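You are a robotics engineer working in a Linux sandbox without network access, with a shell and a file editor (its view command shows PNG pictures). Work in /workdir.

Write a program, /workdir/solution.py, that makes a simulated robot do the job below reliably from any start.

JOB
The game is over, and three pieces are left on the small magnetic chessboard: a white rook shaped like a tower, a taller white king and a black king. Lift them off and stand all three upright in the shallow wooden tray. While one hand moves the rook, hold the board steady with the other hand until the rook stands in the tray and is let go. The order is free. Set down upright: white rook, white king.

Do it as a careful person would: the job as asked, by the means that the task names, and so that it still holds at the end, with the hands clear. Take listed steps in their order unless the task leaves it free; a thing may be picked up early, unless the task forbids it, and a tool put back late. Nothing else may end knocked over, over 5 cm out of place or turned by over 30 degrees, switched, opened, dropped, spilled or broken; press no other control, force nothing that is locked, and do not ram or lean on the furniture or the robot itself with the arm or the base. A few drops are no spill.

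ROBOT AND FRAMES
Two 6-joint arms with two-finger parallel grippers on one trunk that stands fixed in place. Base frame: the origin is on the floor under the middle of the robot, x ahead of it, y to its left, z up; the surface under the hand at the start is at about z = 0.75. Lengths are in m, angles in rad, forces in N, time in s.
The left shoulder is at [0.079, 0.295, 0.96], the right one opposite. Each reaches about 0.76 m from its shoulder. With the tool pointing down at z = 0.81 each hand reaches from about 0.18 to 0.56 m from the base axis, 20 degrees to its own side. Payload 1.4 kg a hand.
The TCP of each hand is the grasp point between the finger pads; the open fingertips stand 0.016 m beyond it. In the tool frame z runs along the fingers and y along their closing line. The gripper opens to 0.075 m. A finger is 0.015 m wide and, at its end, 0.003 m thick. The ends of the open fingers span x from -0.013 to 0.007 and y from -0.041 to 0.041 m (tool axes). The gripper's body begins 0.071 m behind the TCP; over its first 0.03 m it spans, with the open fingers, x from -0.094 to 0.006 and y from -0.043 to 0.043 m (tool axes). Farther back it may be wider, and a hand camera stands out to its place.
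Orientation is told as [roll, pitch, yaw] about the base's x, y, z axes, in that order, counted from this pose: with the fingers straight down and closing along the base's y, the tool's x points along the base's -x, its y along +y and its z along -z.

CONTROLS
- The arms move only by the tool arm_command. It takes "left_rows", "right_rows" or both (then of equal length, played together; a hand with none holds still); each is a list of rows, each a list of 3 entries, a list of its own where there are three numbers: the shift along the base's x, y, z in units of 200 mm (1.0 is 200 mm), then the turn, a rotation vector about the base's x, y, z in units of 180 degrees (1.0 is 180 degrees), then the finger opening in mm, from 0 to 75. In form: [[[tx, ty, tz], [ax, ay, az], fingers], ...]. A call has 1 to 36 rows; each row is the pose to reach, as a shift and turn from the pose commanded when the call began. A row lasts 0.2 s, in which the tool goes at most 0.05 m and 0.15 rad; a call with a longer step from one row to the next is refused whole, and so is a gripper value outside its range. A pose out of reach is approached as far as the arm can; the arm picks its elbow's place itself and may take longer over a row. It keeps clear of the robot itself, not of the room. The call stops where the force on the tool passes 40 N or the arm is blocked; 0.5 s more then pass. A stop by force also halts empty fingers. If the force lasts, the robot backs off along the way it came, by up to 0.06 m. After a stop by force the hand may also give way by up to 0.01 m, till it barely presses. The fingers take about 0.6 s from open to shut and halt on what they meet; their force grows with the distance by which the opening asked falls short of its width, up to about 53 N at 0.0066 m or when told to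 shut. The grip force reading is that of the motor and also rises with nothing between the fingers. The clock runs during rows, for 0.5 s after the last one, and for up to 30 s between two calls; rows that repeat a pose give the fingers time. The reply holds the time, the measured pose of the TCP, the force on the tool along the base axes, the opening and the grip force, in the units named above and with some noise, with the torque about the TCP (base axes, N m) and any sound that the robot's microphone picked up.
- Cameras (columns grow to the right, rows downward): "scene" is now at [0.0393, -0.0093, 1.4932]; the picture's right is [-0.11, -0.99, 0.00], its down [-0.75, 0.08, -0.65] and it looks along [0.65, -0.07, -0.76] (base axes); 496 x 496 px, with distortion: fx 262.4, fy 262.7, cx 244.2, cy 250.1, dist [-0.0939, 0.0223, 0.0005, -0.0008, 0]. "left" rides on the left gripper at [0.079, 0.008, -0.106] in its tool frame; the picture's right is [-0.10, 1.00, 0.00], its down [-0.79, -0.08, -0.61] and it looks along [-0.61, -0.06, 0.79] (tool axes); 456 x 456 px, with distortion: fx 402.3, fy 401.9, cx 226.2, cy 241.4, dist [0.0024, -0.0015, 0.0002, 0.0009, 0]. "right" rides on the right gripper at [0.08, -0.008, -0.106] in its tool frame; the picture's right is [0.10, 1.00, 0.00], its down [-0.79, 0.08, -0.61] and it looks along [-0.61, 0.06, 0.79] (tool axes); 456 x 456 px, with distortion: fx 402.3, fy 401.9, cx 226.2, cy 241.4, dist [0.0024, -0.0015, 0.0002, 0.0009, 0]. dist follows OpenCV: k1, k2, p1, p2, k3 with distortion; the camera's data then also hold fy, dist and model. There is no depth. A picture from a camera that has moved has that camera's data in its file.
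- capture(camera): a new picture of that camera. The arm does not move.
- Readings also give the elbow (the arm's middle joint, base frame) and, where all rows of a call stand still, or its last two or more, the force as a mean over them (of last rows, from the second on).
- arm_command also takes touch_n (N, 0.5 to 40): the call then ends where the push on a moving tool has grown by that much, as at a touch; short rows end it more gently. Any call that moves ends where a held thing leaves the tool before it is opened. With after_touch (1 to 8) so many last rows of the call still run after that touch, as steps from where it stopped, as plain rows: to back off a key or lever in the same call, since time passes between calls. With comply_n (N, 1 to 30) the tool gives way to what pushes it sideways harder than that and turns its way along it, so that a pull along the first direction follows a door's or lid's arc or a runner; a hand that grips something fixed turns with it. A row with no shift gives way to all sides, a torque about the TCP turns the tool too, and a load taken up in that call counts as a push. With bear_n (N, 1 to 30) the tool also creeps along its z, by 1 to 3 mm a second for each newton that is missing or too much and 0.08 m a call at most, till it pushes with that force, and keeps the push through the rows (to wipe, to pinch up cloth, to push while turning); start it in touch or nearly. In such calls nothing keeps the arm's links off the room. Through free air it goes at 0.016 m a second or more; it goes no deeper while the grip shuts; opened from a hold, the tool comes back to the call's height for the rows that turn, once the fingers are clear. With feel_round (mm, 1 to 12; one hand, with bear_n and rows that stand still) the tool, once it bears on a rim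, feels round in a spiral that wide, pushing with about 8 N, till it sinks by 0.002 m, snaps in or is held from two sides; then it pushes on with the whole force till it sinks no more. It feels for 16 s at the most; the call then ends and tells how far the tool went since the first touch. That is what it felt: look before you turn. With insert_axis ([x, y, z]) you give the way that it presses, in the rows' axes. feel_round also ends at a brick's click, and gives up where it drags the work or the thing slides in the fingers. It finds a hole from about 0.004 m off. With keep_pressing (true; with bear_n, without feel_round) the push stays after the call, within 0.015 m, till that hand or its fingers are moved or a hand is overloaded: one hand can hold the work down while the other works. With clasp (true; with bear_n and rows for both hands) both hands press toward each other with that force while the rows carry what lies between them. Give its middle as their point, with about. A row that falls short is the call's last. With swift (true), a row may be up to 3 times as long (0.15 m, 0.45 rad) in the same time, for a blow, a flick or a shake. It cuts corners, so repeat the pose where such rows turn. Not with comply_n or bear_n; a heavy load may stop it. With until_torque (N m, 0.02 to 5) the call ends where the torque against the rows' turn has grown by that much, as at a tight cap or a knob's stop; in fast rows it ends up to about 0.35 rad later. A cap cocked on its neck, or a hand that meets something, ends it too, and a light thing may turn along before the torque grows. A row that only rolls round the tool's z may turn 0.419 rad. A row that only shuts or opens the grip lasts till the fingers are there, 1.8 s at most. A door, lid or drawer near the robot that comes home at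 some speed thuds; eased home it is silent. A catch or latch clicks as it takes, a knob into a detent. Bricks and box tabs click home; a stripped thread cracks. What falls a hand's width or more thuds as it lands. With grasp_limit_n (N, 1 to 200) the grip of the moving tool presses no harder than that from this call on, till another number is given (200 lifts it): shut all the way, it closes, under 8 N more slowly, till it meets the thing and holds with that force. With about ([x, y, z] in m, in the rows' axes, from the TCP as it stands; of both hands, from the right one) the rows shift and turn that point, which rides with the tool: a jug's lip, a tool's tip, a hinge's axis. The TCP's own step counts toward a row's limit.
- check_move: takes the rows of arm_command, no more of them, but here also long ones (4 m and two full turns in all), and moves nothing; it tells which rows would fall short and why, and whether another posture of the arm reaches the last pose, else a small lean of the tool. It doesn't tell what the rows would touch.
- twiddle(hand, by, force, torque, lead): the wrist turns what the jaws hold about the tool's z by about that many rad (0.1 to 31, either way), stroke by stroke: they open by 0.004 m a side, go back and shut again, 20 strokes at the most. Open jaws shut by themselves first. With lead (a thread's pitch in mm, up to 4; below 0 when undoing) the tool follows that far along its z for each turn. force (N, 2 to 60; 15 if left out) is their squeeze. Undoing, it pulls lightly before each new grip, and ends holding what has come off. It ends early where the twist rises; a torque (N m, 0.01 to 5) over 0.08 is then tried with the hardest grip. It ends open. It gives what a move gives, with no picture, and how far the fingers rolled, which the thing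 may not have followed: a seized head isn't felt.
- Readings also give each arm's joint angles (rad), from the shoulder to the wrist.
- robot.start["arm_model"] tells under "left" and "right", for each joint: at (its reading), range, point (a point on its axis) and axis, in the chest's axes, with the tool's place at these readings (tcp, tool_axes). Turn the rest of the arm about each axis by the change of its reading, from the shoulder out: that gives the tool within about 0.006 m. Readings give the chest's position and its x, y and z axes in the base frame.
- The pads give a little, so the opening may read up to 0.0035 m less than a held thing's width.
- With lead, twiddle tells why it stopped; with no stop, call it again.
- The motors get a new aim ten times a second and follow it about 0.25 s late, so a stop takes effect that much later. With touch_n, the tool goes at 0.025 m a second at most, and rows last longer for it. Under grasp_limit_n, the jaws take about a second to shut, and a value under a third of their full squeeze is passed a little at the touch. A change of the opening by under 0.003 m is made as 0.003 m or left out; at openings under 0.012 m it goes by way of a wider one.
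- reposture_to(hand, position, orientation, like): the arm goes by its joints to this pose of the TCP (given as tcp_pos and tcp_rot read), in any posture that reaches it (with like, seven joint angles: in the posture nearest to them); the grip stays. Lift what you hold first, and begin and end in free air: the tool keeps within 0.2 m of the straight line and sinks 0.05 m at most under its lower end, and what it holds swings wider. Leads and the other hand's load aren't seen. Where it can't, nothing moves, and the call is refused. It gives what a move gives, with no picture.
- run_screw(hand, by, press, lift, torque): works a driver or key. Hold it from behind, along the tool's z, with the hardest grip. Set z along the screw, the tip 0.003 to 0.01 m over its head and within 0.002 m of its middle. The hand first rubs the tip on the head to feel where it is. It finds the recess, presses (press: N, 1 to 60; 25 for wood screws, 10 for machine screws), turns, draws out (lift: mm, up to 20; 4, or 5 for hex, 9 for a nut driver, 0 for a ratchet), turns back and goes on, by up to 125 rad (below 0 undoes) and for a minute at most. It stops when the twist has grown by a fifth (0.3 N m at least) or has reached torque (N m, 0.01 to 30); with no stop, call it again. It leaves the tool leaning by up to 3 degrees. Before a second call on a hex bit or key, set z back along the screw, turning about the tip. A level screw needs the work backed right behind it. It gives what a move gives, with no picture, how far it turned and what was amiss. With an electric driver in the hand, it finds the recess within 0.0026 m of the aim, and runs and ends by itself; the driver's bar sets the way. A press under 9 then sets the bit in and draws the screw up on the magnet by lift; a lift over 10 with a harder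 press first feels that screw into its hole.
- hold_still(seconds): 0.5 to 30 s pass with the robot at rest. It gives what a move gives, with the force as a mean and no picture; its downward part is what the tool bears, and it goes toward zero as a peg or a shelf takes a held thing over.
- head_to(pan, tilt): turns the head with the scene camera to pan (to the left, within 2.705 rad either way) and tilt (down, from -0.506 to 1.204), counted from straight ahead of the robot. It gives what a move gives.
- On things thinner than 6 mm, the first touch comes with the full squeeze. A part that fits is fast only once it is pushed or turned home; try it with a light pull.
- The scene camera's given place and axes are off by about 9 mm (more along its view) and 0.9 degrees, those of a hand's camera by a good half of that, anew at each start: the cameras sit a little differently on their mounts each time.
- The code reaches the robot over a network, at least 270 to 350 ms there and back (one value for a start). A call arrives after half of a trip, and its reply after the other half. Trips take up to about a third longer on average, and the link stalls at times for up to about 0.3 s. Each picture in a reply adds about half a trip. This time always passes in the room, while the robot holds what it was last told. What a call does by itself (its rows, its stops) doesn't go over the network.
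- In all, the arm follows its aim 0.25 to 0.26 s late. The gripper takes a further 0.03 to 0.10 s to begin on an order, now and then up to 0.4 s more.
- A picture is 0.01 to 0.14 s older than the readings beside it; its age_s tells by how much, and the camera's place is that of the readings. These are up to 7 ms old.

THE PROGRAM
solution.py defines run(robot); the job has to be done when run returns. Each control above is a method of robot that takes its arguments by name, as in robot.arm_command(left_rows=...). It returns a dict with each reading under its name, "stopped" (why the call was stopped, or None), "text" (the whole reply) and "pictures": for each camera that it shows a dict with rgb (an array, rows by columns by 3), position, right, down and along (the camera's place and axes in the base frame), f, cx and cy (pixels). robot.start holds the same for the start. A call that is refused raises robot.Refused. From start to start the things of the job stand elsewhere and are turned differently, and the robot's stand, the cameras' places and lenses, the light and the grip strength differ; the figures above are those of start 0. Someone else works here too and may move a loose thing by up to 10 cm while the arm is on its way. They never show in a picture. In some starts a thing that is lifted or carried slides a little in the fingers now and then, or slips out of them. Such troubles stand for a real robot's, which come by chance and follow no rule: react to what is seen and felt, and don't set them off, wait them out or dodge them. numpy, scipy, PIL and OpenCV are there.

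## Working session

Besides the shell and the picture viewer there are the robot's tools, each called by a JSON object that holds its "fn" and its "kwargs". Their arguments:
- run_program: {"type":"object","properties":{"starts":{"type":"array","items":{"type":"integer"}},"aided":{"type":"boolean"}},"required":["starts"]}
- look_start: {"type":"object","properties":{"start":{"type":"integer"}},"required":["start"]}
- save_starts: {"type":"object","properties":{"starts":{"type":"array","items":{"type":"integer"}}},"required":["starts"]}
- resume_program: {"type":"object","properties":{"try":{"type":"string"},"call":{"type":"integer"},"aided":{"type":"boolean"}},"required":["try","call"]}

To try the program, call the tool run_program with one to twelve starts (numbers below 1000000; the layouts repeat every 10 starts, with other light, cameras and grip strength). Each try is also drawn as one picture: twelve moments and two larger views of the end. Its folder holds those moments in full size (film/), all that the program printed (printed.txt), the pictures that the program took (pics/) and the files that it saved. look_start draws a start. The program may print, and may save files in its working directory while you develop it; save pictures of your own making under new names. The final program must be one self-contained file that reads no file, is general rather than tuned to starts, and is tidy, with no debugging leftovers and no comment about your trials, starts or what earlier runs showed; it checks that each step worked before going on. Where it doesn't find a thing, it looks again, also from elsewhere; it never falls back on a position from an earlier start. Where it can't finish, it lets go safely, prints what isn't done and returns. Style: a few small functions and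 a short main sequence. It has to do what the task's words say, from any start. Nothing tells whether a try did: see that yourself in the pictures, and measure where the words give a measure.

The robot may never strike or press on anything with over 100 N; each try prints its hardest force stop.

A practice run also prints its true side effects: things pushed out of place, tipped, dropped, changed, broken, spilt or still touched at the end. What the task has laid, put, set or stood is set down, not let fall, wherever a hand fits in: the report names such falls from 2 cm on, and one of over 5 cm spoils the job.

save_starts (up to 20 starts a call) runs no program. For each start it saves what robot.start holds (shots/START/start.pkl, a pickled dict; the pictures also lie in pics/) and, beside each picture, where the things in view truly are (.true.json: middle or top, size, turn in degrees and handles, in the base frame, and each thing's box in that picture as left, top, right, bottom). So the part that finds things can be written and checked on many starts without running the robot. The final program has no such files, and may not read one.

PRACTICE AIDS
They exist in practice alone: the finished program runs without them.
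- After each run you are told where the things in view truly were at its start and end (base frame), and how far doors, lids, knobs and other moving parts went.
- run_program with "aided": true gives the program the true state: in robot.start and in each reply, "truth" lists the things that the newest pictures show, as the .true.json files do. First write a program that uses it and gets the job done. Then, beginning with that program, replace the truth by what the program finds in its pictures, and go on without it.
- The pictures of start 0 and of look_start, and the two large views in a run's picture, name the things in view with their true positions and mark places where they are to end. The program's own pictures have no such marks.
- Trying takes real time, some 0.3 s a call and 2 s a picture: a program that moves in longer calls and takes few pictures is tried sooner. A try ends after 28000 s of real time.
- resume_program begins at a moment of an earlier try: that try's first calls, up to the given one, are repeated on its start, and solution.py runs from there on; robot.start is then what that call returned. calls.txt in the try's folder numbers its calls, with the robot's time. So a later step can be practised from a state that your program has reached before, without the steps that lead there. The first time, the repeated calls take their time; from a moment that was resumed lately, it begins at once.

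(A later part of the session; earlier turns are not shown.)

```bash
cd /workdir; wc -l dev/v7.py; diff dev/v7.py solution.py && echo same; sed -n 1,330p dev/v7.py
```

```text
973 dev/v7.py
same
"""Lift the three chess pieces off the magnetic board and stand them upright in the wooden tray.

The scene camera finds board and tray roughly. The hand cameras measure them closely, which also tells
each hand its true height and tilt. Poses are 4 x 4 matrices; lengths are in m, angles in rad.
"""
import cv2
import numpy as np
from numpy.linalg import inv, norm
from scipy.ndimage import map_coordinates
from scipy.optimize import least_squares
from scipy.spatial.transform import Rotation
import pickle, builtins, traceback  #D
DEBUG, MOVES, TRUE = [], [], {}  #D
def log(*a, **k):  #D
    with open('log.txt', 'a') as f: builtins.print(*a, **k, file=f)  #D
mm = lambda v: (np.asarray(v) * 1000).round(1)  #D

# The things of the job. A piece's profile lists its radius against height.
TABLE_Z = 0.75
SURFACE = {"board": 0.011, "tray": 0.004}
SQUARE, BOARD_HALF = 0.0155, 0.067
TRAY_HALF, TRAY_CORNER = np.array([0.0545, 0.032]), 0.009
ROOK = [(0, 5.9), (2, 5.9), (3, 5), (4, 4.6), (5, 3.6), (8, 3), (12.5, 2.5), (13.5, 3.4), (18, 3.7)]
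KING = [(0, 6.1), (2, 6.1), (3, 5), (4, 4.7), (5, 3.6), (8, 2.7), (13.5, 2), (14.5, 3.2), (15.2, 2.1), (19, 2.6),
        (19.8, 1), (23.5, 1)]
PROFILES = {name: np.array(shape) / 1000 for name, shape in
            (("white rook", ROOK), ("black king", KING), ("white king", KING))}

# How the tray's wall looks in any light: on its near or far side, the picture gets brighter or redder from one
# spot to another. Spots are given in mm outward from the wall's outer face and up from the tray's floor.
TRAY_STEPS = [("near", "bright", (0, 6.5), (-1.7, 9.5)), ("near", "bright", (-4, 11.5), (-2, 9.5)),
              ("near", "bright", (0, -2.5), (3, -4)), ("near", "red", (-2.5, 10), (0, 7)),
              ("far", "bright", (-3.5, 6.5), (-1.5, 9.5)), ("far", "bright", (-3.5, 7.5), (-2.2, 9.4)),
              ("far", "red", (-3.5, 8), (0.4, 10.9))]

# The robot. FINGER lists cross sections (z, back x, inner y, outer y); PLAY is the angle that joint friction swallows.
TIP = np.array([0.006, 0, 0.016])
FINGER = [(0.016, -0.005, 0.0005, 0.003), (0.004, -0.015, 0.0008, 0.005), (-0.011, -0.024, 0.001, 0.0072),
          (-0.053, -0.05, 0.003, 0.024), (-0.07, -0.06, 0.003, 0.024)]
PLAY = np.array([3.5, 15.5, 9, 9.5, 4.5, 5.5]) / 1000
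STIFFNESS = np.array([80, 80, 80, 40, 10, 10])

LIFT = 0.03
ROW_END = 0.028
TURNS = np.array([0, -0.3, 0.3, -0.6, 0.6])
UP = np.array([0, 0, 1.0])


class Trouble(Exception):
    """A step did not work."""


# ---------------------------------------------------------------- geometry

def frame(shift=(0, 0, 0), turn=(0, 0, 0)):
    T = np.eye(4)
    T[:3, :3] = cv2.Rodrigues(np.array(turn, float))[0]
    T[:3, 3] = shift
    return T


def apply(T, points):
    return np.asarray(points) @ T[:3, :3].T + T[:3, 3]


def between(A, B):
    """The shift and the turn that lead from pose A to pose B."""
    return np.r_[B[:3, 3] - A[:3, 3], Rotation.from_matrix(B[:3, :3] @ A[:3, :3].T).as_rotvec()]


def moved(T, shift, turn=(0, 0, 0)):
    out = frame(turn=turn) @ T
    out[:3, 3] = T[:3, 3] + shift
    return out


def tool_pose(point, yaw, tilt, lean=0.0, at=TIP):
    """The tool's pose with its spot `at` on point and its fingers tilted from straight down toward yaw."""
    T = frame(turn=yaw * UP) @ frame(turn=(lean, 0, 0)) @ frame(turn=(0, np.pi - tilt, 0))
    T[:3, 3] = point - T[:3, :3] @ at
    return T


def heading(vector):
    return np.arctan2(vector[1], vector[0])


def toward(yaw):
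    return np.array([np.cos(yaw), np.sin(yaw), 0])


def unit(vectors):
    return vectors / norm(vectors, axis=-1, keepdims=True)


def grid(centre, half, step):
    d = np.arange(-half, half + step / 2, step)
    return np.asarray(centre) + np.stack(np.meshgrid(d, d, 0, indexing="ij"), -1).reshape(-1, 3)


def ramp(x, low, high):
    return np.clip((x - low) / (high - low), 0, 1)


def best_of(options):
    """The option with the highest score, which is its first entry."""
    return max(options, key=lambda option: option[0])


# ---------------------------------------------------------------- pictures

class View:
    """An undistorted picture. A pose handed to its methods leads from a thing's frame to the camera's."""

    def __init__(self, picture):
        f = picture["f"]
        self.K = np.array([[f, 0, picture["cx"]], [0, picture.get("fy", f), picture["cy"]], [0, 0, 1]])
        distortion = np.array(picture.get("dist", np.zeros(5)))
        self.rgb = cv2.undistort(np.ascontiguousarray(picture["rgb"]), self.K, distortion).astype(np.float32)
        self.grey = self.rgb.mean(2)
        axes = np.column_stack([picture["right"], picture["down"], picture["along"]])
        self.pose = frame(picture["position"], Rotation.from_matrix(axes).as_rotvec())
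        self.hidden = np.zeros(self.grey.shape, bool)

    def pixels(self, pose, points):
        h = apply(pose, points) @ self.K.T
        return h[..., :2] / np.maximum(h[..., 2:], 1e-3)

    def sample(self, image, pose, points):
        """The image's values at these points; nan outside the picture and behind the fingers."""
        if image.ndim == 3:
            return np.stack([self.sample(image[..., c], pose, points) for c in range(3)], -1)
        uv = self.pixels(pose, points)
        return map_coordinates(np.where(self.hidden, np.nan, image), [uv[..., 1], uv[..., 0]], order=1, cval=np.nan)

    def on_plane(self, pose):
        """Where each pixel's ray meets the xy plane of this pose."""
        v, u = np.indices(self.grey.shape)
        h = np.dstack([u, v, np.ones_like(u)]) @ inv(self.K @ pose[:3, [0, 1, 3]]).T
        return h[..., :2] / np.maximum(h[..., 2:], 1e-6)


def blur(image, sigma):
    return cv2.GaussianBlur(image, (0, 0), sigma)


def match_from_above(view, height, features, patterns):
    """How well patterns match features of the table seen from above, and at which pose in the base frame."""
    x, y = np.mgrid[0.18:0.92:0.002, -0.5:0.5:0.002]
    points = np.dstack([x, y, np.full_like(x, TABLE_Z + height)])
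    uv = view.pixels(inv(view.pose), points).astype(np.float32)
    images = np.float32(features(cv2.remap(view.rgb, uv, None, cv2.INTER_CUBIC).clip(0, 255)))
    window, options = grid((0, 0, 0), 0.09, 0.002).reshape(91, 91, 3), []
    for yaw in np.radians(np.arange(-90, 90, 2)):
        x, y, _ = np.moveaxis(apply(frame(turn=-yaw * UP), window), 2, 0)
        score = np.mean([cv2.filter2D(image, -1, pattern, borderType=cv2.BORDER_CONSTANT)
                         for image, pattern in zip(images, patterns(x, y))], axis=0)
        k = np.unravel_index(score.argmax(), score.shape)
        options.append((score[k], frame(points[k], yaw * UP)))
    return best_of(options)


# ---------------------------------------------------------------- seeing the fingers

def finger_corners(opening):
    return np.array([[[(x, side * (opening / 2 + y), z) for x in (TIP[0], back) for y in (inner, outer)]
                      for z, back, inner, outer in FINGER] for side in (-1, 1)])


def finger_mask(view, tool, opening):
    mask = np.zeros(view.grey.shape, np.uint8)
    for finger in np.round(16 * view.pixels(tool, finger_corners(opening))).astype(np.int32):
        for section in zip(finger, finger[1:]):
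            cv2.fillConvexPoly(mask, cv2.convexHull(np.vstack(section)), 255, cv2.LINE_AA, 4)
    return mask


def locate_fingers(views, tool, opening):
    """The tool's true pose before its camera, from the tips: they alone stay dark in all of the views."""
    view, red = views[0], np.max([v.rgb[..., 0] for v in views], axis=0)
    tips = np.array([TIP + (0, side * (opening / 2 + 0.0017), 0) for side in (-1, 1)])
    for reach in (65, 6):
        shape = blur(255 - finger_mask(view, tool, opening).astype(np.float32), 0.8)
        seen, worst = view.pixels(tool, tips), 1
        for k, (u, v) in enumerate(np.round(seen).astype(int)):
            u0, v0 = max(u - 16 - reach, 0), v - 10 - reach
            match = cv2.matchTemplate(red[v0:v + 19 + reach, u0:u + 17 + reach], shape[v - 10:v + 19, u - 16:u + 17],
                                      cv2.TM_CCOEFF_NORMED)
            _, best, _, peak = cv2.minMaxLoc(cv2.resize(match, None, fx=5, fy=5, interpolation=cv2.INTER_CUBIC))
            seen[k] += (np.array(peak) - 2) / 5 + (u0 - u + 16, v0 - v + 10)
            worst = min(worst, best)
        fit = least_squares(lambda x: (view.pixels(tool, tips + x) - seen).ravel(), np.zeros(3), x_scale=1e-3)
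        tool = tool @ frame(fit.x)
    log('tips', round(worst, 3), fit.fun.round(1))  #D
    return tool if worst > 0.85 and abs(fit.fun).max() < 4 else None


# ---------------------------------------------------------------- seeing the board

def squares(count):
    """The centres of count x count squares, and their colours (1 light, -1 dark)."""
    rank, file = np.indices((count, count))
    return np.dstack([rank - (count - 1) / 2, file - (count - 1) / 2, 0 * rank]) * SQUARE, 1 - 2 * ((rank + file) % 2)


def find_board(view):
    def contrast(rgb):
        return [np.tanh((rgb[..., 2] - blur(rgb[..., 2], 6)) / 15)]

    def checker(x, y):
        wave = np.sin(np.pi * x / SQUARE) * np.sin(np.pi * y / SQUARE) * (np.maximum(abs(x), abs(y)) < 4 * SQUARE)
        return [wave / abs(wave).sum()]

    return match_from_above(view, SURFACE["board"], contrast, checker)


def align_board(view, board):
    """Swing a rough pose about the camera till its squares fall on light and dark ones."""
    centres, light = squares(8)
    image = blur(view.grey, 1.0)
    shifts = np.mgrid[-75:76:3, -75:76:3].reshape(2, -1).T
    options = []
    for yaw in np.radians([-8, -4, 0, 4, 8]):
        for pitch in np.radians([-4, 0, 4]):
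            trial = moved(board @ frame(turn=yaw * UP), 0, (pitch, 0, 0))
            uv = np.round(view.pixels(trial, centres)).astype(int) + shifts[:, None, None]
            g = image[uv[..., 1].clip(0, len(image) - 1), uv[..., 0].clip(0, len(image.T) - 1)] * light
            score = sum(np.tanh(pair / 50).sum((1, 2)) for pair in (g[:, 1:] + g[:, :-1], g[:, :, 1:] + g[:, :, :-1]))
            options.append((score.max(), trial, shifts[score.argmax()]))
    _, board, shift = best_of(options)
    ray = inv(view.K) @ np.r_[view.pixels(board, (0, 0, 0)) + shift, 1]
    return frame(turn=Rotation.align_vectors([ray], [board[:3, 3]])[0].as_rotvec()) @ board


def recount_squares(view, board):
    """Shift a pose by whole squares till the chequered area ends where the board's does."""
    centres, light = squares(14)
    colour = view.sample(np.log(view.rgb + 15), board, centres[:, :, None] + grid((0, 0, 0), SQUARE / 4, SQUARE / 4))
    pale, dark = (np.nanmedian(colour[3:11, 3:11][light[3:11, 3:11] == sign], axis=(0, 1)) for sign in (1, -1))
    off = colour - np.where(light[..., None, None] > 0, pale, dark)
    alike = (abs(off.mean(3)) < 0.4 * (pale - dark).mean()) & (abs(off[..., 0] - off[..., 2]) < 0.25)
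    votes = np.where(np.isfinite(off[..., 0]), alike - 0.6, 0).mean(2)
    _, i, j = max((votes[i:i + 8, j:j + 8].sum(), i, j) for i in range(7) for j in range(i % 2, 7, 2))
    if (i, j) != (3, 3): log('[recount]', i - 3, j - 3, end='')  #D
    return board @ frame(((i - 3) * SQUARE, (j - 3) * SQUARE, 0))


def fit_squares(view, board):
    """Refine a pose by the edges between the squares. Returns it, and the share of the edges in view that it meets."""
    centres, light = squares(8)
    points = np.r_[(centres[1:] + centres[:-1]).reshape(-1, 3), (centres[:, 1:] + centres[:, :-1]).reshape(-1, 3)] / 2
    axes = np.repeat([(SQUARE, 0, 0), (0, SQUARE, 0)], 56, axis=0)
    across, along = 0.4 * axes * np.r_[light[1:].ravel(), light[:, 1:].ravel()][:, None], axes[::-1] / 4
    t, s = np.linspace(-1, 1, 21), np.linspace(-1, 1, 5)
    patches = points[:, None, None] + t[:, None, None] * across[:, None, None] + s[:, None] * along[:, None, None]
    for slack in (1.6, 1, 0.5, 0.3, 0.3):
        slope = np.diff(view.sample(view.grey, board, patches).mean(2))
        rise = slope.sum(1)
        clean = (rise > 20) & (abs(slope).sum(1) < 1.35 * rise)
        if clean.sum() < 25:
            return board, 0
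        weight = slope[clean].clip(0) ** 2
        offset = weight @ (t[1:] + t[:-1]) / 2 / weight.sum(1)
        seen = view.pixels(board, points[clean] + offset[:, None] * across[clean])

        def misfit(x):
            trial = board @ frame(x[:3] / 1000, x[3:] / 100)
            at = view.pixels(trial, points[clean])
            line, miss = unit(view.pixels(trial, points[clean] + along[clean]) - at), seen - at
            return line[:, 0] * miss[:, 1] - line[:, 1] * miss[:, 0]

        fit = least_squares(misfit, np.zeros(6), loss="cauchy", f_scale=slack)
        board = board @ frame(fit.x[:3] / 1000, fit.x[3:] / 100)
    return board, (abs(fit.fun) < 0.8).sum() / max(np.isfinite(rise).sum(), 50)


def locate_board(view, guess):
    for rough in (False, True):
        board = align_board(view, guess) if rough else guess
        for _ in range(3):
            fitted, share = fit_squares(view, board)
            log(f'[fit {share:.2f}]', end='')  #D
            if share < 0.25:
                break
            board = recount_squares(view, fitted)
            if np.allclose(board, fitted) and share > 0.5:
                return board
    return None


# ---------------------------------------------------------------- seeing the tray

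def find_tray(view):
    def wood_and_lines(rgb):
        """Wood is of a warm colour, yellower and darker than what lies around; the wall shows as a dark line."""
        colour, red = np.log(blur(rgb, 0.7) + 10), np.log(rgb[..., 0] + 10)
        change = colour - np.log(cv2.medianBlur(np.uint8(rgb), 91) + 10.0)
        warm = ramp(colour @ (1, -1, 0), 0, 0.04) * ramp(colour @ (1, 0, -1), 0, 0.1)
        wood = warm * ramp(change @ (-1, 1.7, -0.7), 0, 0.06) * ramp(-change[..., 0], -0.02, 0.06)
        return wood, np.tanh((blur(red, 4) - blur(red, 1)) / 0.05) / 2

    def floor_and_wall(x, y):
        out = np.maximum(abs(x) - TRAY_HALF[0], abs(y) - TRAY_HALF[1])
        bands = [(out > low) & (out < high) for low, high in ((-1, 0), (0.005, 0.02), (-0.004, 0.002), (0.004, 0.012))]
        floor, around, wall, beside = (band / band.sum() for band in bands)
        return floor - 1.6 * around, wall - beside

    score, wall = match_from_above(view, SURFACE["tray"] + 0.004, wood_and_lines, floor_and_wall)
    return score, moved(wall, -0.004 * UP)


def wall_steps(view, looks, tray, shifts, count):
    """How well each of TRAY_STEPS shows (-1 to 1) at count places round the tray, for each shift of its pose."""
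    ring = np.array([toward(yaw)[:2] for yaw in np.linspace(0, 2 * np.pi, count, endpoint=False)])
    ring *= TRAY_HALF / abs(ring).max(1, keepdims=True)
    core = ring.clip(TRAY_CORNER - TRAY_HALF, TRAY_HALF - TRAY_CORNER)
    out = unit(ring - core)
    sides = np.where(((inv(tray)[:2, 3] - ring) * out).sum(1) > 0, "near", "far")
    steps = []
    for side, look, *spots in TRAY_STEPS:
        points = (np.c_[core + (TRAY_CORNER + r) * out, np.full(count, z)][sides == side] for r, z in np.divide(spots, 1000))
        low, high = (view.sample(looks[look], tray, p + shifts[:, None]) for p in points)
        steps.append(np.tanh(high - low))
    return np.hstack(steps)


def locate_tray(view, guess):
    """Search near the guess, and also far round it in case the tray has been moved."""
    def search(tray, reach, step, turns, heights, sigma=0.8, count=64, unseen=0.55):
        colour = np.log(blur(view.rgb, sigma) + 8)
```

```bash
cd /workdir; sed -n 330,720p dev/v7.py
```

```text
        colour = np.log(blur(view.rgb, sigma) + 8)
        looks = {"bright": colour @ (2.5, 2.5, 2.5), "red": colour @ (13, -15, 4)}
        ray = inv(tray)[:3, 3] / inv(tray)[2, 3]
        shifts = np.vstack([grid(height / 1000 * ray, reach, step) for height in heights])
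        strain = (apply(inv(guess) @ tray, shifts)[:, 2] / 0.035) ** 2
        options = []
        for turn in np.radians(turns):
            trial = tray @ frame(turn=turn * UP)
            steps = wall_steps(view, looks, trial, shifts, count)
            score = np.where(np.isnan(steps).mean(1) < 0.55, np.nan_to_num(steps, nan=unseen).mean(1) - strain, 0)
            options.append((score.max(), trial @ frame(shifts[score.argmax()])))
        return best_of(options)

    best, least = None, 0.57
    for tray in (guess, search(guess, 0.11, 0.003, range(-30, 31, 6), [0], sigma=2, count=32, unseen=0.15)[1]):
        tray = search(tray, 0.012, 0.002, range(-9, 10, 3), (-4, 0, 4))[1]
        score, tray = search(tray, 0.003, 0.001, range(-2, 3), range(-3, 4))
        score -= 0.07 * (norm(between(guess, tray)[:3]) > 0.02)
        log(f'[tray {score:.2f} {norm(between(guess, tray)[:3]) * 1000:.0f}]', end='')  #D
        if score > least:
            best, least = tray, score
    return best


# ---------------------------------------------------------------- seeing the pieces

def silhouette(base, name, feet):
    """A piece standing at each of feet, as the camera sees it: points up its middle, sideways, and half widths."""
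    rays = unit(feet + 0.01 * UP - inv(base)[:3, 3])
    sideways = unit(np.cross(rays, UP))
    dip = max(abs(rays.mean(0) @ UP), 0.1)
    z = np.linspace(0, PROFILES[name][-1, 0], 48)
    rise = z * np.sqrt(1 - dip ** 2)
    rows = np.arange(-0.005 * dip, rise[-1], 0.0008)[:, None]
    widths = np.sqrt((np.interp(z, *PROFILES[name].T) ** 2 - ((rows - rise) / dip) ** 2).max(1, keepdims=True))
    return feet[:, None] + rows * np.cross(sideways, rays)[:, None], sideways[:, None], widths


def piece_evidence(view, board):
    """For each colour, from -1 to 1: how much more each pixel looks like a piece than like what lies behind it."""
    centres, light = squares(8)
    rgb = blur(view.rgb, 0.6) + 5
    bright, yellow = np.log(rgb.mean(2)), np.log(rgb[..., 0] / rgb[..., 2])
    xy = view.on_plane(board)
    far = abs(xy).max(2)
    rank, file = np.moveaxis(np.clip(xy / SQUARE + 4, 0, 7.99).astype(int), 2, 0)

    def level(image, sign):
        values = view.sample(image, board, centres)
        known = (light == sign) & np.isfinite(values)
        nearest = norm(centres[:, :, None] - centres[known], axis=3).argsort(2)[..., :7]
        return np.median(values[known][nearest], axis=2)[rank, file]

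    shade = ramp((bright - level(bright, -1)) / (level(bright, 1) - level(bright, -1)), 0.35, 0.65)
    tint = yellow - level(yellow, 1)
    beyond = far > BOARD_HALF
    pale = np.where(far < 4 * SQUARE, light[rank, file] > 0, ~beyond)
    side = abs(view.on_plane(board @ frame(-SURFACE["board"] * UP))).max(2) < BOARD_HALF + 0.004
    on_light, on_dark = (cv2.dilate(np.uint8(mask), np.ones((3, 3))) > 0 for mask in (pale, np.where(beyond, side, ~pale)))
    white = np.select([beyond, on_light], [1.2, 0.5 + 1.5 * ramp(tint, 0.03, 0.11)], 2) * (1 - ramp(tint, 0.5, 0.7))
    black = np.select([on_dark, beyond], [1, 1.5], 2)
    return {"white": shade * white - 1, "black": (1 - shade) * black - 1}


def best_on_board(clues, name, feet):
    """Where among feet the piece's silhouette gathers most evidence, and how much (about 1 for a clear piece)."""
    for _ in range(2):
        score = 0
        for view, board, evidence in clues:
            middle, sideways, widths = silhouette(board, name, feet)
            for part in np.linspace(-0.86, 0.86, 7):
                values = view.sample(evidence[name.split()[0]], board, middle + part * widths * sideways)
                score = score + np.nan_to_num(values) @ widths[:, 0] / (0.6 * len(clues))
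        foot = feet[score.argmax()]
        feet = grid(foot, 0.002, 0.0004)
    return score.max(), foot


def find_pieces(sights, names):
    """The feet of these pieces in the board's frame, for the naming that explains the pictures best."""
    options = []
    for order in (names, names[::-1]):
        clues, found = [(*sight, piece_evidence(*sight)) for sight in sights], {}
        for name in order:
            _, foot = found[name] = best_on_board(clues, name, grid((0, 0, 0), 0.062, 0.002))
            for view, board, evidence in clues:  # what one piece explains does not count for the next
                middle, sideways, widths = silhouette(board, "white king", foot[None])
                flanks = np.vstack([middle + side * (widths + 0.001) * sideways for side in (-1, 1)])
                outline = np.int32(view.pixels(board, np.r_[flanks[0], flanks[1][::-1]]))
                for image in evidence.values():
                    cv2.fillPoly(image, [outline], 0)
        options.append(found)
    found = max(options, key=lambda option: sum(score for score, _ in option.values()))
    log('pieces', {n: (round(float(s), 2), mm(p[:2]).tolist()) for n, (s, p) in found.items()}, [round(float(sum(s for s, _ in o.values())), 2) for o in options])  #D
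    return {name: foot for name, (score, foot) in found.items() if score > (0.2 if "white" in name else 0.04)}


def best_outline(view, base, name, feet):
    """Where among feet both flanks of a standing piece show against a plain ground, and what share of them."""
    colour = np.log(blur(view.rgb, 0.6) + 15)
    colour += 2 * (colour - colour.mean(2, keepdims=True))
    middle, sideways, widths = silhouette(base, name, feet)
    flanks = []
    for side in (-sideways, sideways):
        inner, outer, beyond = (view.sample(colour, base, middle + (widths + d) * side) for d in (-8e-4, 8e-4, 24e-4))
        flanks.append(ramp(np.nan_to_num(norm(inner - outer, axis=2) - norm(outer - beyond, axis=2)), 0.03, 0.2))
    score = np.minimum(*flanks).mean(1)
    return score.max(), feet[score.argmax()]


# ---------------------------------------------------------------- the robot

class Cell:
    """The robot's latest readings and what is known of the things."""

    def __init__(self, robot):
        self.robot, self.now = robot, robot.start
        self.hands = [Hand(self, "left"), Hand(self, "right")]
        self.things = {}  # board and tray, as the scene camera places them
        self.pieces = {}  # feet in the board's frame
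        self.placed = {}  # feet in the tray's frame

    def act(self, control, **arguments):
        self.now = getattr(self.robot, control)(**arguments)
        if self.now["stopped"]:
            for hand in self.hands:  # a stop resets the aims of both arms
                hand.lead = np.zeros(6)
            raise Trouble(self.now["stopped"])

    def view(self, camera):
        reply = self.robot.capture(camera=camera)
        DEBUG.append(dict(camera=camera, picture=reply["pictures"][camera], now={k: v for k, v in self.now.items() if k not in ('pictures', 'truth', 'arm_model')}, truth=reply.get('truth')))  #D
        for t in reply.get('truth') or []:  #D
            if t['name'] in PROFILES or t['name'] in ('folding chessboard', 'wooden piece tray'):  #D
                new, old = np.r_[np.array(t['centre']) * 1000, t['yaw'], t['tilt']], TRUE.get(t['name'])  #D
                if old is None or abs(new - old)[[0, 1, 2, 4]].max() > 1.5:  #D
                    log('   TRUTH', t['name'], new.round()); TRUE[t['name']] = new  #D
        return View(reply["pictures"][camera])


class Hand:
    """One arm and its camera. Its poses are its own best estimate, which the camera keeps level and at true height."""

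    def __init__(self, cell, name):
        self.cell, self.name, self.side = cell, name, 1 if name == "left" else -1
        start = cell.robot.start
        model, chest = start["arm_model"][name], np.array(start["chest position"])
        self.joints = [k for k, axis in enumerate(model["axis"]) if norm(axis) > 0.5]
        self.zero, self.limits, points, axes = (np.array(model[key])[self.joints]
                                                for key in ("at", "range", "point", "axis"))
        self.points, self.axes = points + chest, unit(axes)
        self.flange = frame(model["tcp"] + chest, Rotation.from_matrix(np.transpose(model["tool_axes"])).as_rotvec())
        self.views = [View(start["pictures"][name])]  # pictures of the open fingers, till they are located
        self.mount = self.read_mount = inv(self.views[0].pose) @ self.read_pose()
        self.fix = np.eye(4)  # from the pose that is read to the true one
        self.lead = np.zeros(6)  # how far the joints' aims lie ahead of them
        self.things = {}  # board and tray, as this hand places them
        self.jaws, self.held, self.pressing = 75, None, False

    def read(self, what):
        return np.array(self.cell.now[f"{self.name}_{what}"])

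    def angles(self):
        return self.read("joint angles")[self.joints]

    def read_pose(self):
        turn = Rotation.from_euler("xyz", self.read("tcp_rot")) * Rotation.from_euler("y", np.pi)
        return frame(self.read("tcp_pos"), turn.as_rotvec())

    def pose(self):
        return self.read_pose() @ self.fix

    def off(self, goal):
        return norm(between(self.pose(), goal) * [1, 1, 1, 0.04, 0.04, 0.04])

    def bearing(self, point):
        return heading(point - self.points[0])

    def forward(self, q):
        """The tool's pose and Jacobian at these joint angles."""
        T, hinges = np.eye(4), []
        for point, axis, turn in zip(self.points, self.axes, q - self.zero):
            hinges.append((apply(T, point), T[:3, :3] @ axis))
            T = T @ frame(point, axis * turn) @ frame(-point)
        T = T @ self.flange
        points, axes = np.swapaxes(hinges, 0, 1)
        return T, np.hstack([np.cross(axes, T[:3, 3] - points), axes]).T

    def inverse(self, goal, q, elbow):
        """Joint angles near q that reach goal with the elbow bent by at least so much, or None."""
        low, high = self.limits.T + [[0.04], [-0.04]]
        low[2] = elbow
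        for _ in range(25):
            T, jacobian = self.forward(q)
            miss = between(T, goal)
            if norm(miss) < 2e-5:
                return q
            step = np.linalg.solve(jacobian.T @ jacobian + 1e-6 * np.eye(6), jacobian.T @ miss)
            q = np.clip(q + step / max(1, abs(step).max() / 0.4), low, high)
        return None

    def reaches(self, pose, elbow=0.55):
        guess = np.array([-self.side * self.bearing(pose[:3, 3]), 1.0, 1.2, 0.6, 1.57, 0])
        return self.inverse(pose @ inv(self.fix), guess, elbow) is not None

    def rows(self, steps):
        return {f"{self.name}_rows": [[list(step[:3] / 0.2), list(step[3:] / np.pi), self.jaws] for step in steps]}

    def is_free(self, pose):
        """Whether the robot finds the way there clear of its other arm, with some room to spare."""
        way = between(self.read_pose(), moved(pose, (0, -0.012 * self.side, 0)) @ inv(self.fix))
        reply = self.cell.robot.check_move(**self.rows([way]))  #D
        log('   check', reply['text'][:110])  #D
        return "other arm" not in self.cell.robot.check_move(**self.rows([way]))["text"]

    def follow(self, aims, keep, **options):
        """Play a list of joint aims; keep is the share of the last aim's lead that the next call allows for."""
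        origin = self.forward(self.angles() + self.lead)[0]
        steps = [between(origin, self.forward(aim)[0]) for aim in aims]
        self.cell.act("arm_command", **self.rows(steps), **options)
        self.lead = keep * (aims[-1] - self.angles())

    def move(self, goal, pace=0.025):
        """Go to goal, rising early and sinking late, with each joint's aim ahead of it by its play."""
        path = [self.angles()]
        start = self.forward(path[0])[0]
        way = between(self.read_pose(), goal @ inv(self.fix))
        parts = np.linspace(0, 1, 21)[1:, None]
        shifts = parts * way[:3] + parts * (1 - parts) * min(abs(way[2]), norm(way[:2])) * UP
        for shift, turn in zip(shifts, parts * way[3:]):
            q = self.inverse(moved(start, shift, turn), path[-1], 0.3)
            if q is not None:
                path.append(q)
        if q is None or len(path) < 12:
            raise Trouble(f"the {self.name} hand cannot reach there")
        strides = norm(np.diff([self.forward(q)[0][:3, 3] for q in path], axis=0), axis=1)
        rows = np.maximum(abs(np.diff(path, axis=0)).max(1) / min(0.08, 6 * pace), strides / pace + 1e-6)
        rows = np.r_[0, rows.cumsum()]
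        t = np.linspace(0, 1, min(int(rows[-1]) + 3, 32))
        eased = rows[-1] * (0.3 * t + 0.7 * t ** 2 * (3 - 2 * t))
        path = np.column_stack([np.interp(eased, rows, joint) for joint in np.transpose(path)])
        lead, aims = np.zeros(6), []
        for q, ahead in zip(path, path[1:]):
            lead = np.where(abs(ahead - q) * len(path) > 1.5e-3, np.sign(ahead - q) * PLAY, lead)
            aims += [ahead + lead] if aims else [q + lead, ahead + lead]
        self.follow(aims + [aims[-1], aims[-1], path[-1]], 0.7)
        miss, now = between(self.pose(), goal), self.cell.now  #D
        MOVES.append(dict(hand=self.name, q0=path[0], q=path[-1], got=self.angles(), lead=lead, miss=miss, way=way))  #D
        log(f"  t={now['time_s']} {self.name} move", mm(way[:3]), 'miss', mm(miss[:3]), 'F', now[self.name + '_contact_force'], 'op', now[self.name + '_opening'], *[l for l in now['text'].split('\n') if not l.startswith(('left_', 'right_', 'chest', 'head', 'time', 'left joints', 'right joints'))])  #D

    def settle(self, goal, pace):
        for _ in range(4):
            self.move(goal, pace)
            if self.off(goal) < 0.003:
                break

    def rise(self, height):
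        self.move(moved(self.pose(), height * UP), 0.005)

    def park(self):
        goal = tool_pose(np.array([0.30, 0.30 * self.side, 0.955]), 0, 0)
        if self.off(goal) > 0.03:
            self.move(goal, 0.03)

    def press(self, force):
        """Let the soft joints push straight down with this force. Returns how far the hand sank."""
        q, height = self.angles(), self.pose()[2, 3]
        before = self.pose()  #D
        lead = -force * self.forward(q)[1][2] / STIFFNESS
        self.follow([q + self.lead + part * (lead - self.lead) for part in (0.25, 0.5, 0.75, 1, 1, 1)], 1)
        log('  press', force, 'moved', mm(between(before, self.pose())[:3]), self.cell.now.get(self.name + '_mean force'))  #D
        return height - self.pose()[2, 3]

    def grip(self, opening):
        self.jaws = opening
        before = self.pose()  #D
        self.follow([self.angles() + self.lead] * 3, 1, grasp_limit_n=15)
        log(f"  {self.name} grip", opening, self.read('opening'), self.read('finger_force'), mm(between(before, self.pose())[:3]))  #D

    def has_piece(self):
        return self.jaws == 0 and self.read("opening") > 0.002

    def look(self):
        view = self.cell.view(self.name)
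        view.hidden = cv2.dilate(finger_mask(view, self.mount, self.read("opening")), np.ones((7, 7))) > 0
        DEBUG[-1].update(mount=self.mount, pose=self.pose(), tag=traceback.extract_stack()[-3].name + '/' + traceback.extract_stack()[-4].name, things=dict(self.things))  #D
        return view

    def sight(self, thing):
        """Measure the board or tray, and by it the hand's height and tilt. Returns (view, its pose there) or None."""
        view = self.look()
        read = view.pose @ self.read_mount
        tool = read @ self.fix
        seen = {"board": locate_board, "tray": locate_tray}[thing](view, self.mount @ inv(tool) @ self.things[thing])
        if seen is None:
            log('   no sight of', thing)  #D
            return None
        in_hand = inv(self.mount) @ seen
        level = moved(tool, 0, Rotation.align_vectors([UP], [(tool @ in_hand)[:3, 2]])[0].as_rotvec())
        level[2, 3] += TABLE_Z + SURFACE[thing] - (level @ in_hand)[2, 3]
        log('   sight', self.name, thing, 'dz', mm(between(tool, level)[2]), np.degrees(between(tool, level)[3:5]).round(1), 'moved', mm(between(self.things[thing], level @ in_hand)[:2]), np.degrees(between(self.things[thing], level @ in_hand)[5]).round(1), 'crept', mm(norm(read[:3, 3] - self.read_pose()[:3, 3])))  #D
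        if norm(between(tool, level) / [1, 1, 0.04, 0.2, 0.2, 1]) > 1:
            return None
        self.fix, self.things[thing] = inv(read) @ level, level @ in_hand
        DEBUG[-1].update(seen=seen, thing=thing, pose=self.pose())  #D
        return view, seen

    def overlook(self, point, dip=0.73):
        """Bring the camera to where it looks down on point from as near as the arm allows."""
        yaw = self.bearing(point)
        for distance in np.arange(0.21, 0.5, 0.03):
            for angle in (dip, dip - 0.1, dip - 0.2):
                eye = point + distance * (np.sin(angle) * UP - np.cos(angle) * toward(yaw))
                pose = tool_pose(eye, yaw, 1.2 - angle, at=inv(self.mount)[:3, 3])
                if self.reaches(pose, 0.7):
                    return self.move(pose)
        raise Trouble(f"the {self.name} camera cannot get a view")

    def approach(self, thing, pose, aside, pace=0.025):
        """Go to a pose in a thing's frame by way of a look from farther back. Returns the last sight of the thing."""
        for back in (0.04, 0.09):
            self.move(self.things[thing] @ moved(pose, aside - back * toward(heading(pose[:, 2]))), pace)
            if sight := self.sight(thing):
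                break
        else:
            raise Trouble(f"the {thing} is not where it was")
        for _ in range(4):
            self.move(self.things[thing] @ pose, 0.008)
            sight = self.sight(thing) or sight
            if self.off(self.things[thing] @ pose) < 0.005:
                break
        return sight


# ---------------------------------------------------------------- planning

def clearance(hand, pose, feet):
    """The least gap between the open fingers or the camera at this pose and pieces that stand at feet."""
    corners = finger_corners(0.021)
    camera = apply(inv(hand.mount), grid((0, 0, 0), 0.02, 0.01))
    points = apply(pose, np.r_[np.linspace(corners[:, :-1], corners[:, 1:], 5).reshape(-1, 3), camera])
    gaps = [norm(points - foot - UP * (points - foot)[:, 2:].clip(0, 0.021), axis=1).min() - 0.005 for foot in feet]
    return min(gaps, default=1)


def other_pieces(cell, hand, name):
    return [apply(hand.things[thing], foot) for thing, feet in (("board", cell.pieces), ("tray", cell.placed))
            for other, foot in feet.items() if other != name]


def roomiest(cell, hand, name, poses):
    """The first of these poses that keeps clear of the other pieces, else the one that comes nearest to it."""
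    best, room = None, -np.inf
    for pose in poses:
        gap = clearance(hand, pose, other_pieces(cell, hand, name))
        log('   gap', mm(gap))  #D
        if gap > room:
            best, room = pose, gap
        if room > 0.006:
            break
    return best


def tilt_of(pose):
    return np.arccos(-pose[2, 2])


def next_spots(cell, hand):
    """The pieces go in an even row along the tray, if possible from the end that is farther from the hand."""
    tray, row = hand.things["tray"], [foot[0] for foot in cell.placed.values()]
    if row:
        along = [row[-1] - (row[-1] + np.sign(row[0]) * ROW_END) / (len(PROFILES) - len(row))]
    else:
        along = np.sign(tray[:3, 0] @ (tray[:3, 3] - hand.points[0])) * np.array([ROW_END, -ROW_END])
    return [apply(tray, (x, 0, 0)) for x in along]


def puts(cell, hand, held, turns):
    """Poses within reach that stand a piece, held like this, in the tray with the camera clear of the table."""
    lean = frame(turn=(0, max(tilt_of(inv(held)) - 0.91, 0), 0))
    for spot in next_spots(cell, hand):
        for turn in turns:
            pose = frame(spot, (hand.bearing(spot) + turn) * UP) @ lean @ inv(held)
            if hand.reaches(moved(pose, LIFT * UP), 0.5):
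                yield pose


def grasps(cell, hand, name):
    """Poses that pinch a piece's stem, each as steep as lets the arm reach both it and the tray with a bent elbow."""
    foot = apply(hand.things["board"], cell.pieces[name])
    for yaw in hand.bearing(foot) + TURNS:
```

```bash
cd /workdir; sed -n 720,980p dev/v7.py
```

```text
    for yaw in hand.bearing(foot) + TURNS:
        for tilt in np.radians(np.arange(30, 62)):
            tip = foot + 0.43 * PROFILES[name][-1, 0] * UP + (0.009 * np.sin(tilt) - 0.006) * toward(yaw)
            pose = tool_pose(tip, yaw, tilt)
            if hand.reaches(moved(pose, LIFT * UP), np.interp(tilt, (0.78, 1.0), (0.9, 0.5))):
                if list(puts(cell, hand, inv(pose) @ frame(foot, yaw * UP), turns=[0.3])):
                    yield pose
                    break


def plan_grasp(cell, name, hands):
    """The hand that takes the piece best, and its grasp in the board's frame."""
    plans = []
    for hand in hands:
        pose = roomiest(cell, hand, name, grasps(cell, hand, name))
        if pose is not None:
            plans.append((-tilt_of(pose) - 0.03 * hand.side, hand, inv(hand.things["board"]) @ pose))
    if not plans:
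        raise Trouble(f"no hand reaches both the {name} and the tray")
    return best_of(plans)[1:]


def plan_put(cell, hand, name):
    """The pose, in the tray's frame, that stands the held piece on its spot, clear of the other arm."""
    poses = (pose for pose in puts(cell, hand, hand.held, TURNS) if hand.is_free(pose))
    pose = roomiest(cell, hand, name, poses)
    if pose is None:
        raise Trouble("the tray is out of reach")
    return inv(hand.things["tray"]) @ pose


# ---------------------------------------------------------------- the steps of the job

def look_around(cell):
    """Find board and tray with the scene camera, turning the head till both show clearly."""
    scores = {"board": 0.38, "tray": 0.38}
    for pan, tilt in ((0, 0.98), (0.35, 0.9), (-0.35, 0.9), (0, 0.75)):
        cell.act("head_to", pan=pan, tilt=tilt)
        view = cell.view("scene")
        for thing, (score, pose) in (("board", find_board(view)), ("tray", find_tray(view))):
            log('scene', thing, round(float(score), 2), mm(pose[:2, 3]), np.degrees(heading(pose[:, 0])).round())  #D
            if score > scores[thing]:
                turned_round = pose[:, 0] @ cell.things.get(thing, pose)[:, 0] < 0
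                scores[thing], cell.things[thing] = score, pose @ frame(turn=np.pi * turned_round * UP)
        if min(scores.values()) > 0.57:
            return
    if min(scores.values()) <= 0.38:
        raise Trouble("the board and the tray are not both in sight")


def inspect_board(cell, hand, dips):
    """Look the board over with a hand's camera; the first time, also locate that hand's fingers."""
    board = hand.things["board"] = cell.things["board"]
    for dip in dips:
        if hand.views:
            hand.views.append(hand.look())
        hand.overlook(board[:3, 3], dip)
        if hand.views:
            mount = locate_fingers(hand.views + [hand.look()], hand.mount, hand.read("opening"))
            if mount is None:
                continue
            hand.mount, hand.views = mount, None
        if sight := hand.sight("board"):
            hand.things["tray"] = moved(cell.things["tray"], between(board, hand.things["board"])[:3])
            hand.park()
            return sight
    raise Trouble(f"the {hand.name} camera cannot make out the board")


def survey(cell, attempt):
    """Find the board, the tray and the pieces that are not yet in it, from other angles at each attempt."""
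    for hand in cell.hands:
        hand.park()
    look_around(cell)
    sights = [inspect_board(cell, hand, np.roll((0.73, 0.95, 0.55), -(attempt // 2))) for hand in cell.hands]
    cell.pieces = find_pieces(sights, [name for name in PROFILES if name not in cell.placed])


def is_holding_board(hand):
    if not hand.sight("board"):
        return False
    tip = apply(inv(hand.things["board"]) @ hand.pose(), TIP)
    log('   tip on board', mm(tip), hand.read('contact_force'))  #D
    return abs(tip[2]) < 0.004 and abs(tip[:2]).max() < BOARD_HALF and hand.read("contact_force")[2] > 4


def hold_board(cell, hand):
    """Press the shut fingertips on a free spot of the board's border, on this hand's side."""
    board = hand.things["board"]
    spots = [np.array([x, y, 0]) for a in (-0.04, 0.04) for b in (-0.054, 0.054) for x, y in ((a, b), (b, a))]
    free = [spot for spot in spots if all(norm(spot - foot) > 0.035 for foot in cell.pieces.values())]
    tip = max(apply(board, free or spots), key=lambda point: hand.side * point[1] - point[0] / 2)
    poses = (tool_pose(tip, hand.bearing(tip) + 0.2 * hand.side, tilt, -0.25 * hand.side) for tilt in np.arange(0.6, 1, 0.03))
    pose = next((inv(board) @ pose for pose in poses if hand.reaches(moved(pose, LIFT * UP), 0.6)), None)
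    if pose is None:
        raise Trouble("the board is out of reach")
    hand.jaws = 0
    hand.approach("board", moved(pose, LIFT * UP), 0.02 * UP)
    hand.move(hand.things["board"] @ pose, 0.005)
    hand.pressing = True
    for force in (4, 8, 8, 8):
        if hand.press(force) < 0.003 and force == 8 and is_holding_board(hand):
            return
    raise Trouble("the board is not held")


def release_board(hand):
    hand.press(0)
    hand.pressing = False
    hand.rise(LIFT)
    hand.park()


def pick(cell, hand, name, grasp):
    foot = cell.pieces[name]
    log('PICK', name, hand.name, np.degrees(tilt_of(grasp)).round())  #D
    hand.jaws = 21
    sight = hand.approach("board", moved(grasp, LIFT * UP), 0.02 * UP)
    score, seen = best_on_board([(*sight, piece_evidence(*sight))], name, grid(foot, 0.004, 0.001))
    log('   piece', round(score, 2), mm(seen - foot))  #D
    if score < -0.25:
        raise Trouble(f"the {name} is not where it was")
    hand.settle(hand.things["board"] @ grasp, 0.006)
    hand.look()  #D
    hand.grip(0)
    if not hand.has_piece():
        raise Trouble(f"the fingers missed the {name}")
    if (hand.read("opening") > 0.0047) != (name == "white rook"):
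        raise Trouble(f"what the fingers hold does not feel like the {name}")
    hand.held = inv(hand.pose()) @ hand.things["board"] @ frame(foot, heading(grasp[:, 2]) * UP)
    hand.rise(LIFT)
    hand.look()  #D


def set_down(hand, pose):
    """Lower the held piece till it bears on something, let it go and draw the hand up."""
    hand.move(moved(pose, 0.012 * UP), 0.006)
    hand.move(moved(pose, -0.002 * UP), 0.003)
    hand.look()  #D
    for _ in range(5):
        if hand.press(4) < 0.002:
            break
    hand.look()  #D
    hand.press(0)
    hand.look()  #D
    hand.held = None
    hand.grip(18)
    hand.rise(LIFT + 0.005)


def place(cell, hand, name):
    put = plan_put(cell, hand, name)
    spot = (put @ hand.held)[:3, 3]
    log('PLACE', name, mm(spot))  #D
    hand.approach("tray", moved(put, (LIFT + 0.004) * UP), -spot, 0.012)
    if not hand.has_piece():
        raise Trouble(f"the {name} has slipped from the fingers")
    set_down(hand, hand.things["tray"] @ put)
    cell.pieces.pop(name)
    cell.placed[name] = spot
    if not_standing(cell, hand, [name]):
        hand.overlook(hand.things["tray"][:3, 3])
        if not_standing(cell, hand, [name]):
            print(f"The {name} is not seen standing in the tray.")


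def not_standing(cell, hand, names):
    """Those of the named pieces that the hand's camera does not see standing where they were put."""
    sight, unseen = hand.sight("tray"), []
    for name in names:
        score, foot = best_outline(*sight, name, grid(cell.placed[name], 0.012, 0.0006)) if sight else (0, None)
        log('   stands', name, round(score, 2), None if foot is None else mm(foot))  #D
        if score > 0.35:
            cell.placed[name] = foot
        else:
            unseen.append(name)
    return unseen


def transfer(cell, name):
    """Take one piece from the board to the tray; for the rook, the other hand holds the board meanwhile."""
    if name not in cell.pieces:
        raise Trouble(f"the {name} is not to be seen on the board")
    hands = cell.hands
    if name == "white rook":
        hands = [max(hands, key=lambda hand: hand.side * (hand.things["board"][:3, :3] @ cell.pieces[name])[1])]
    hand, grasp = plan_grasp(cell, name, hands)
    other = next(other for other in cell.hands if other is not hand)
    if name == "white rook":
        hold_board(cell, other)
    else:
        other.park()
    pick(cell, hand, name, grasp)
    place(cell, hand, name)
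    if other.pressing:
        is_holding_board(other)  #D
        release_board(other)


def back_off(cell, name):
    """After trouble: stand a held piece back on the board, and draw the hands up."""
    for hand in sorted(cell.hands, key=lambda hand: hand.pressing):
        if hand.held is not None and hand.has_piece():
            foot = apply(hand.things["board"], cell.pieces[name])
            pose = frame(foot, hand.bearing(foot) * UP) @ inv(hand.held)
            hand.move(moved(pose, LIFT * UP), 0.012)
            hand.sight("board")
            set_down(hand, pose)
        elif hand.pressing:
            release_board(hand)
        elif hand.pose()[2, 3] < TABLE_Z + 0.1:
            hand.held = None
            hand.grip(21)
            hand.rise(LIFT)


def bring_to_tray(cell, name):
    for attempt in range(4):
        try:
            if attempt or not cell.pieces:
                survey(cell, attempt)
            return transfer(cell, name)
        except (Trouble, cell.robot.Refused) as trouble:
            print(f"{name}: {trouble}")
            log('TROUBLE', name, trouble)  #D
            back_off(cell, name)


def check_tray(cell):
    """Look the tray over, with the second hand too if need be. Returns the pieces that are seen standing in it."""
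    unseen = list(cell.placed)
    for hand in cell.hands:
        hand.park()
    for hand in cell.hands:
        if unseen:
            hand.overlook(hand.things["tray"][:3, 3])
            unseen = not_standing(cell, hand, unseen)
            hand.park()
    return set(cell.placed) - set(unseen)


def run(robot):
    cell, standing = Cell(robot), set()
    try:
        for name in PROFILES:
            bring_to_tray(cell, name)
        standing = check_tray(cell)
    except (Trouble, robot.Refused) as trouble:
        print(f"Stopped: {trouble}")
    finally:  #D
        pickle.dump(DEBUG, open('debug.pkl', 'wb'))  #D
        pickle.dump(MOVES, open('moves.pkl', 'wb'))  #D
    missing = [name for name in PROFILES if name not in standing]
    print("Not seen standing in the tray: " + ", ".join(missing) if missing else "All three pieces stand in the tray.")
```

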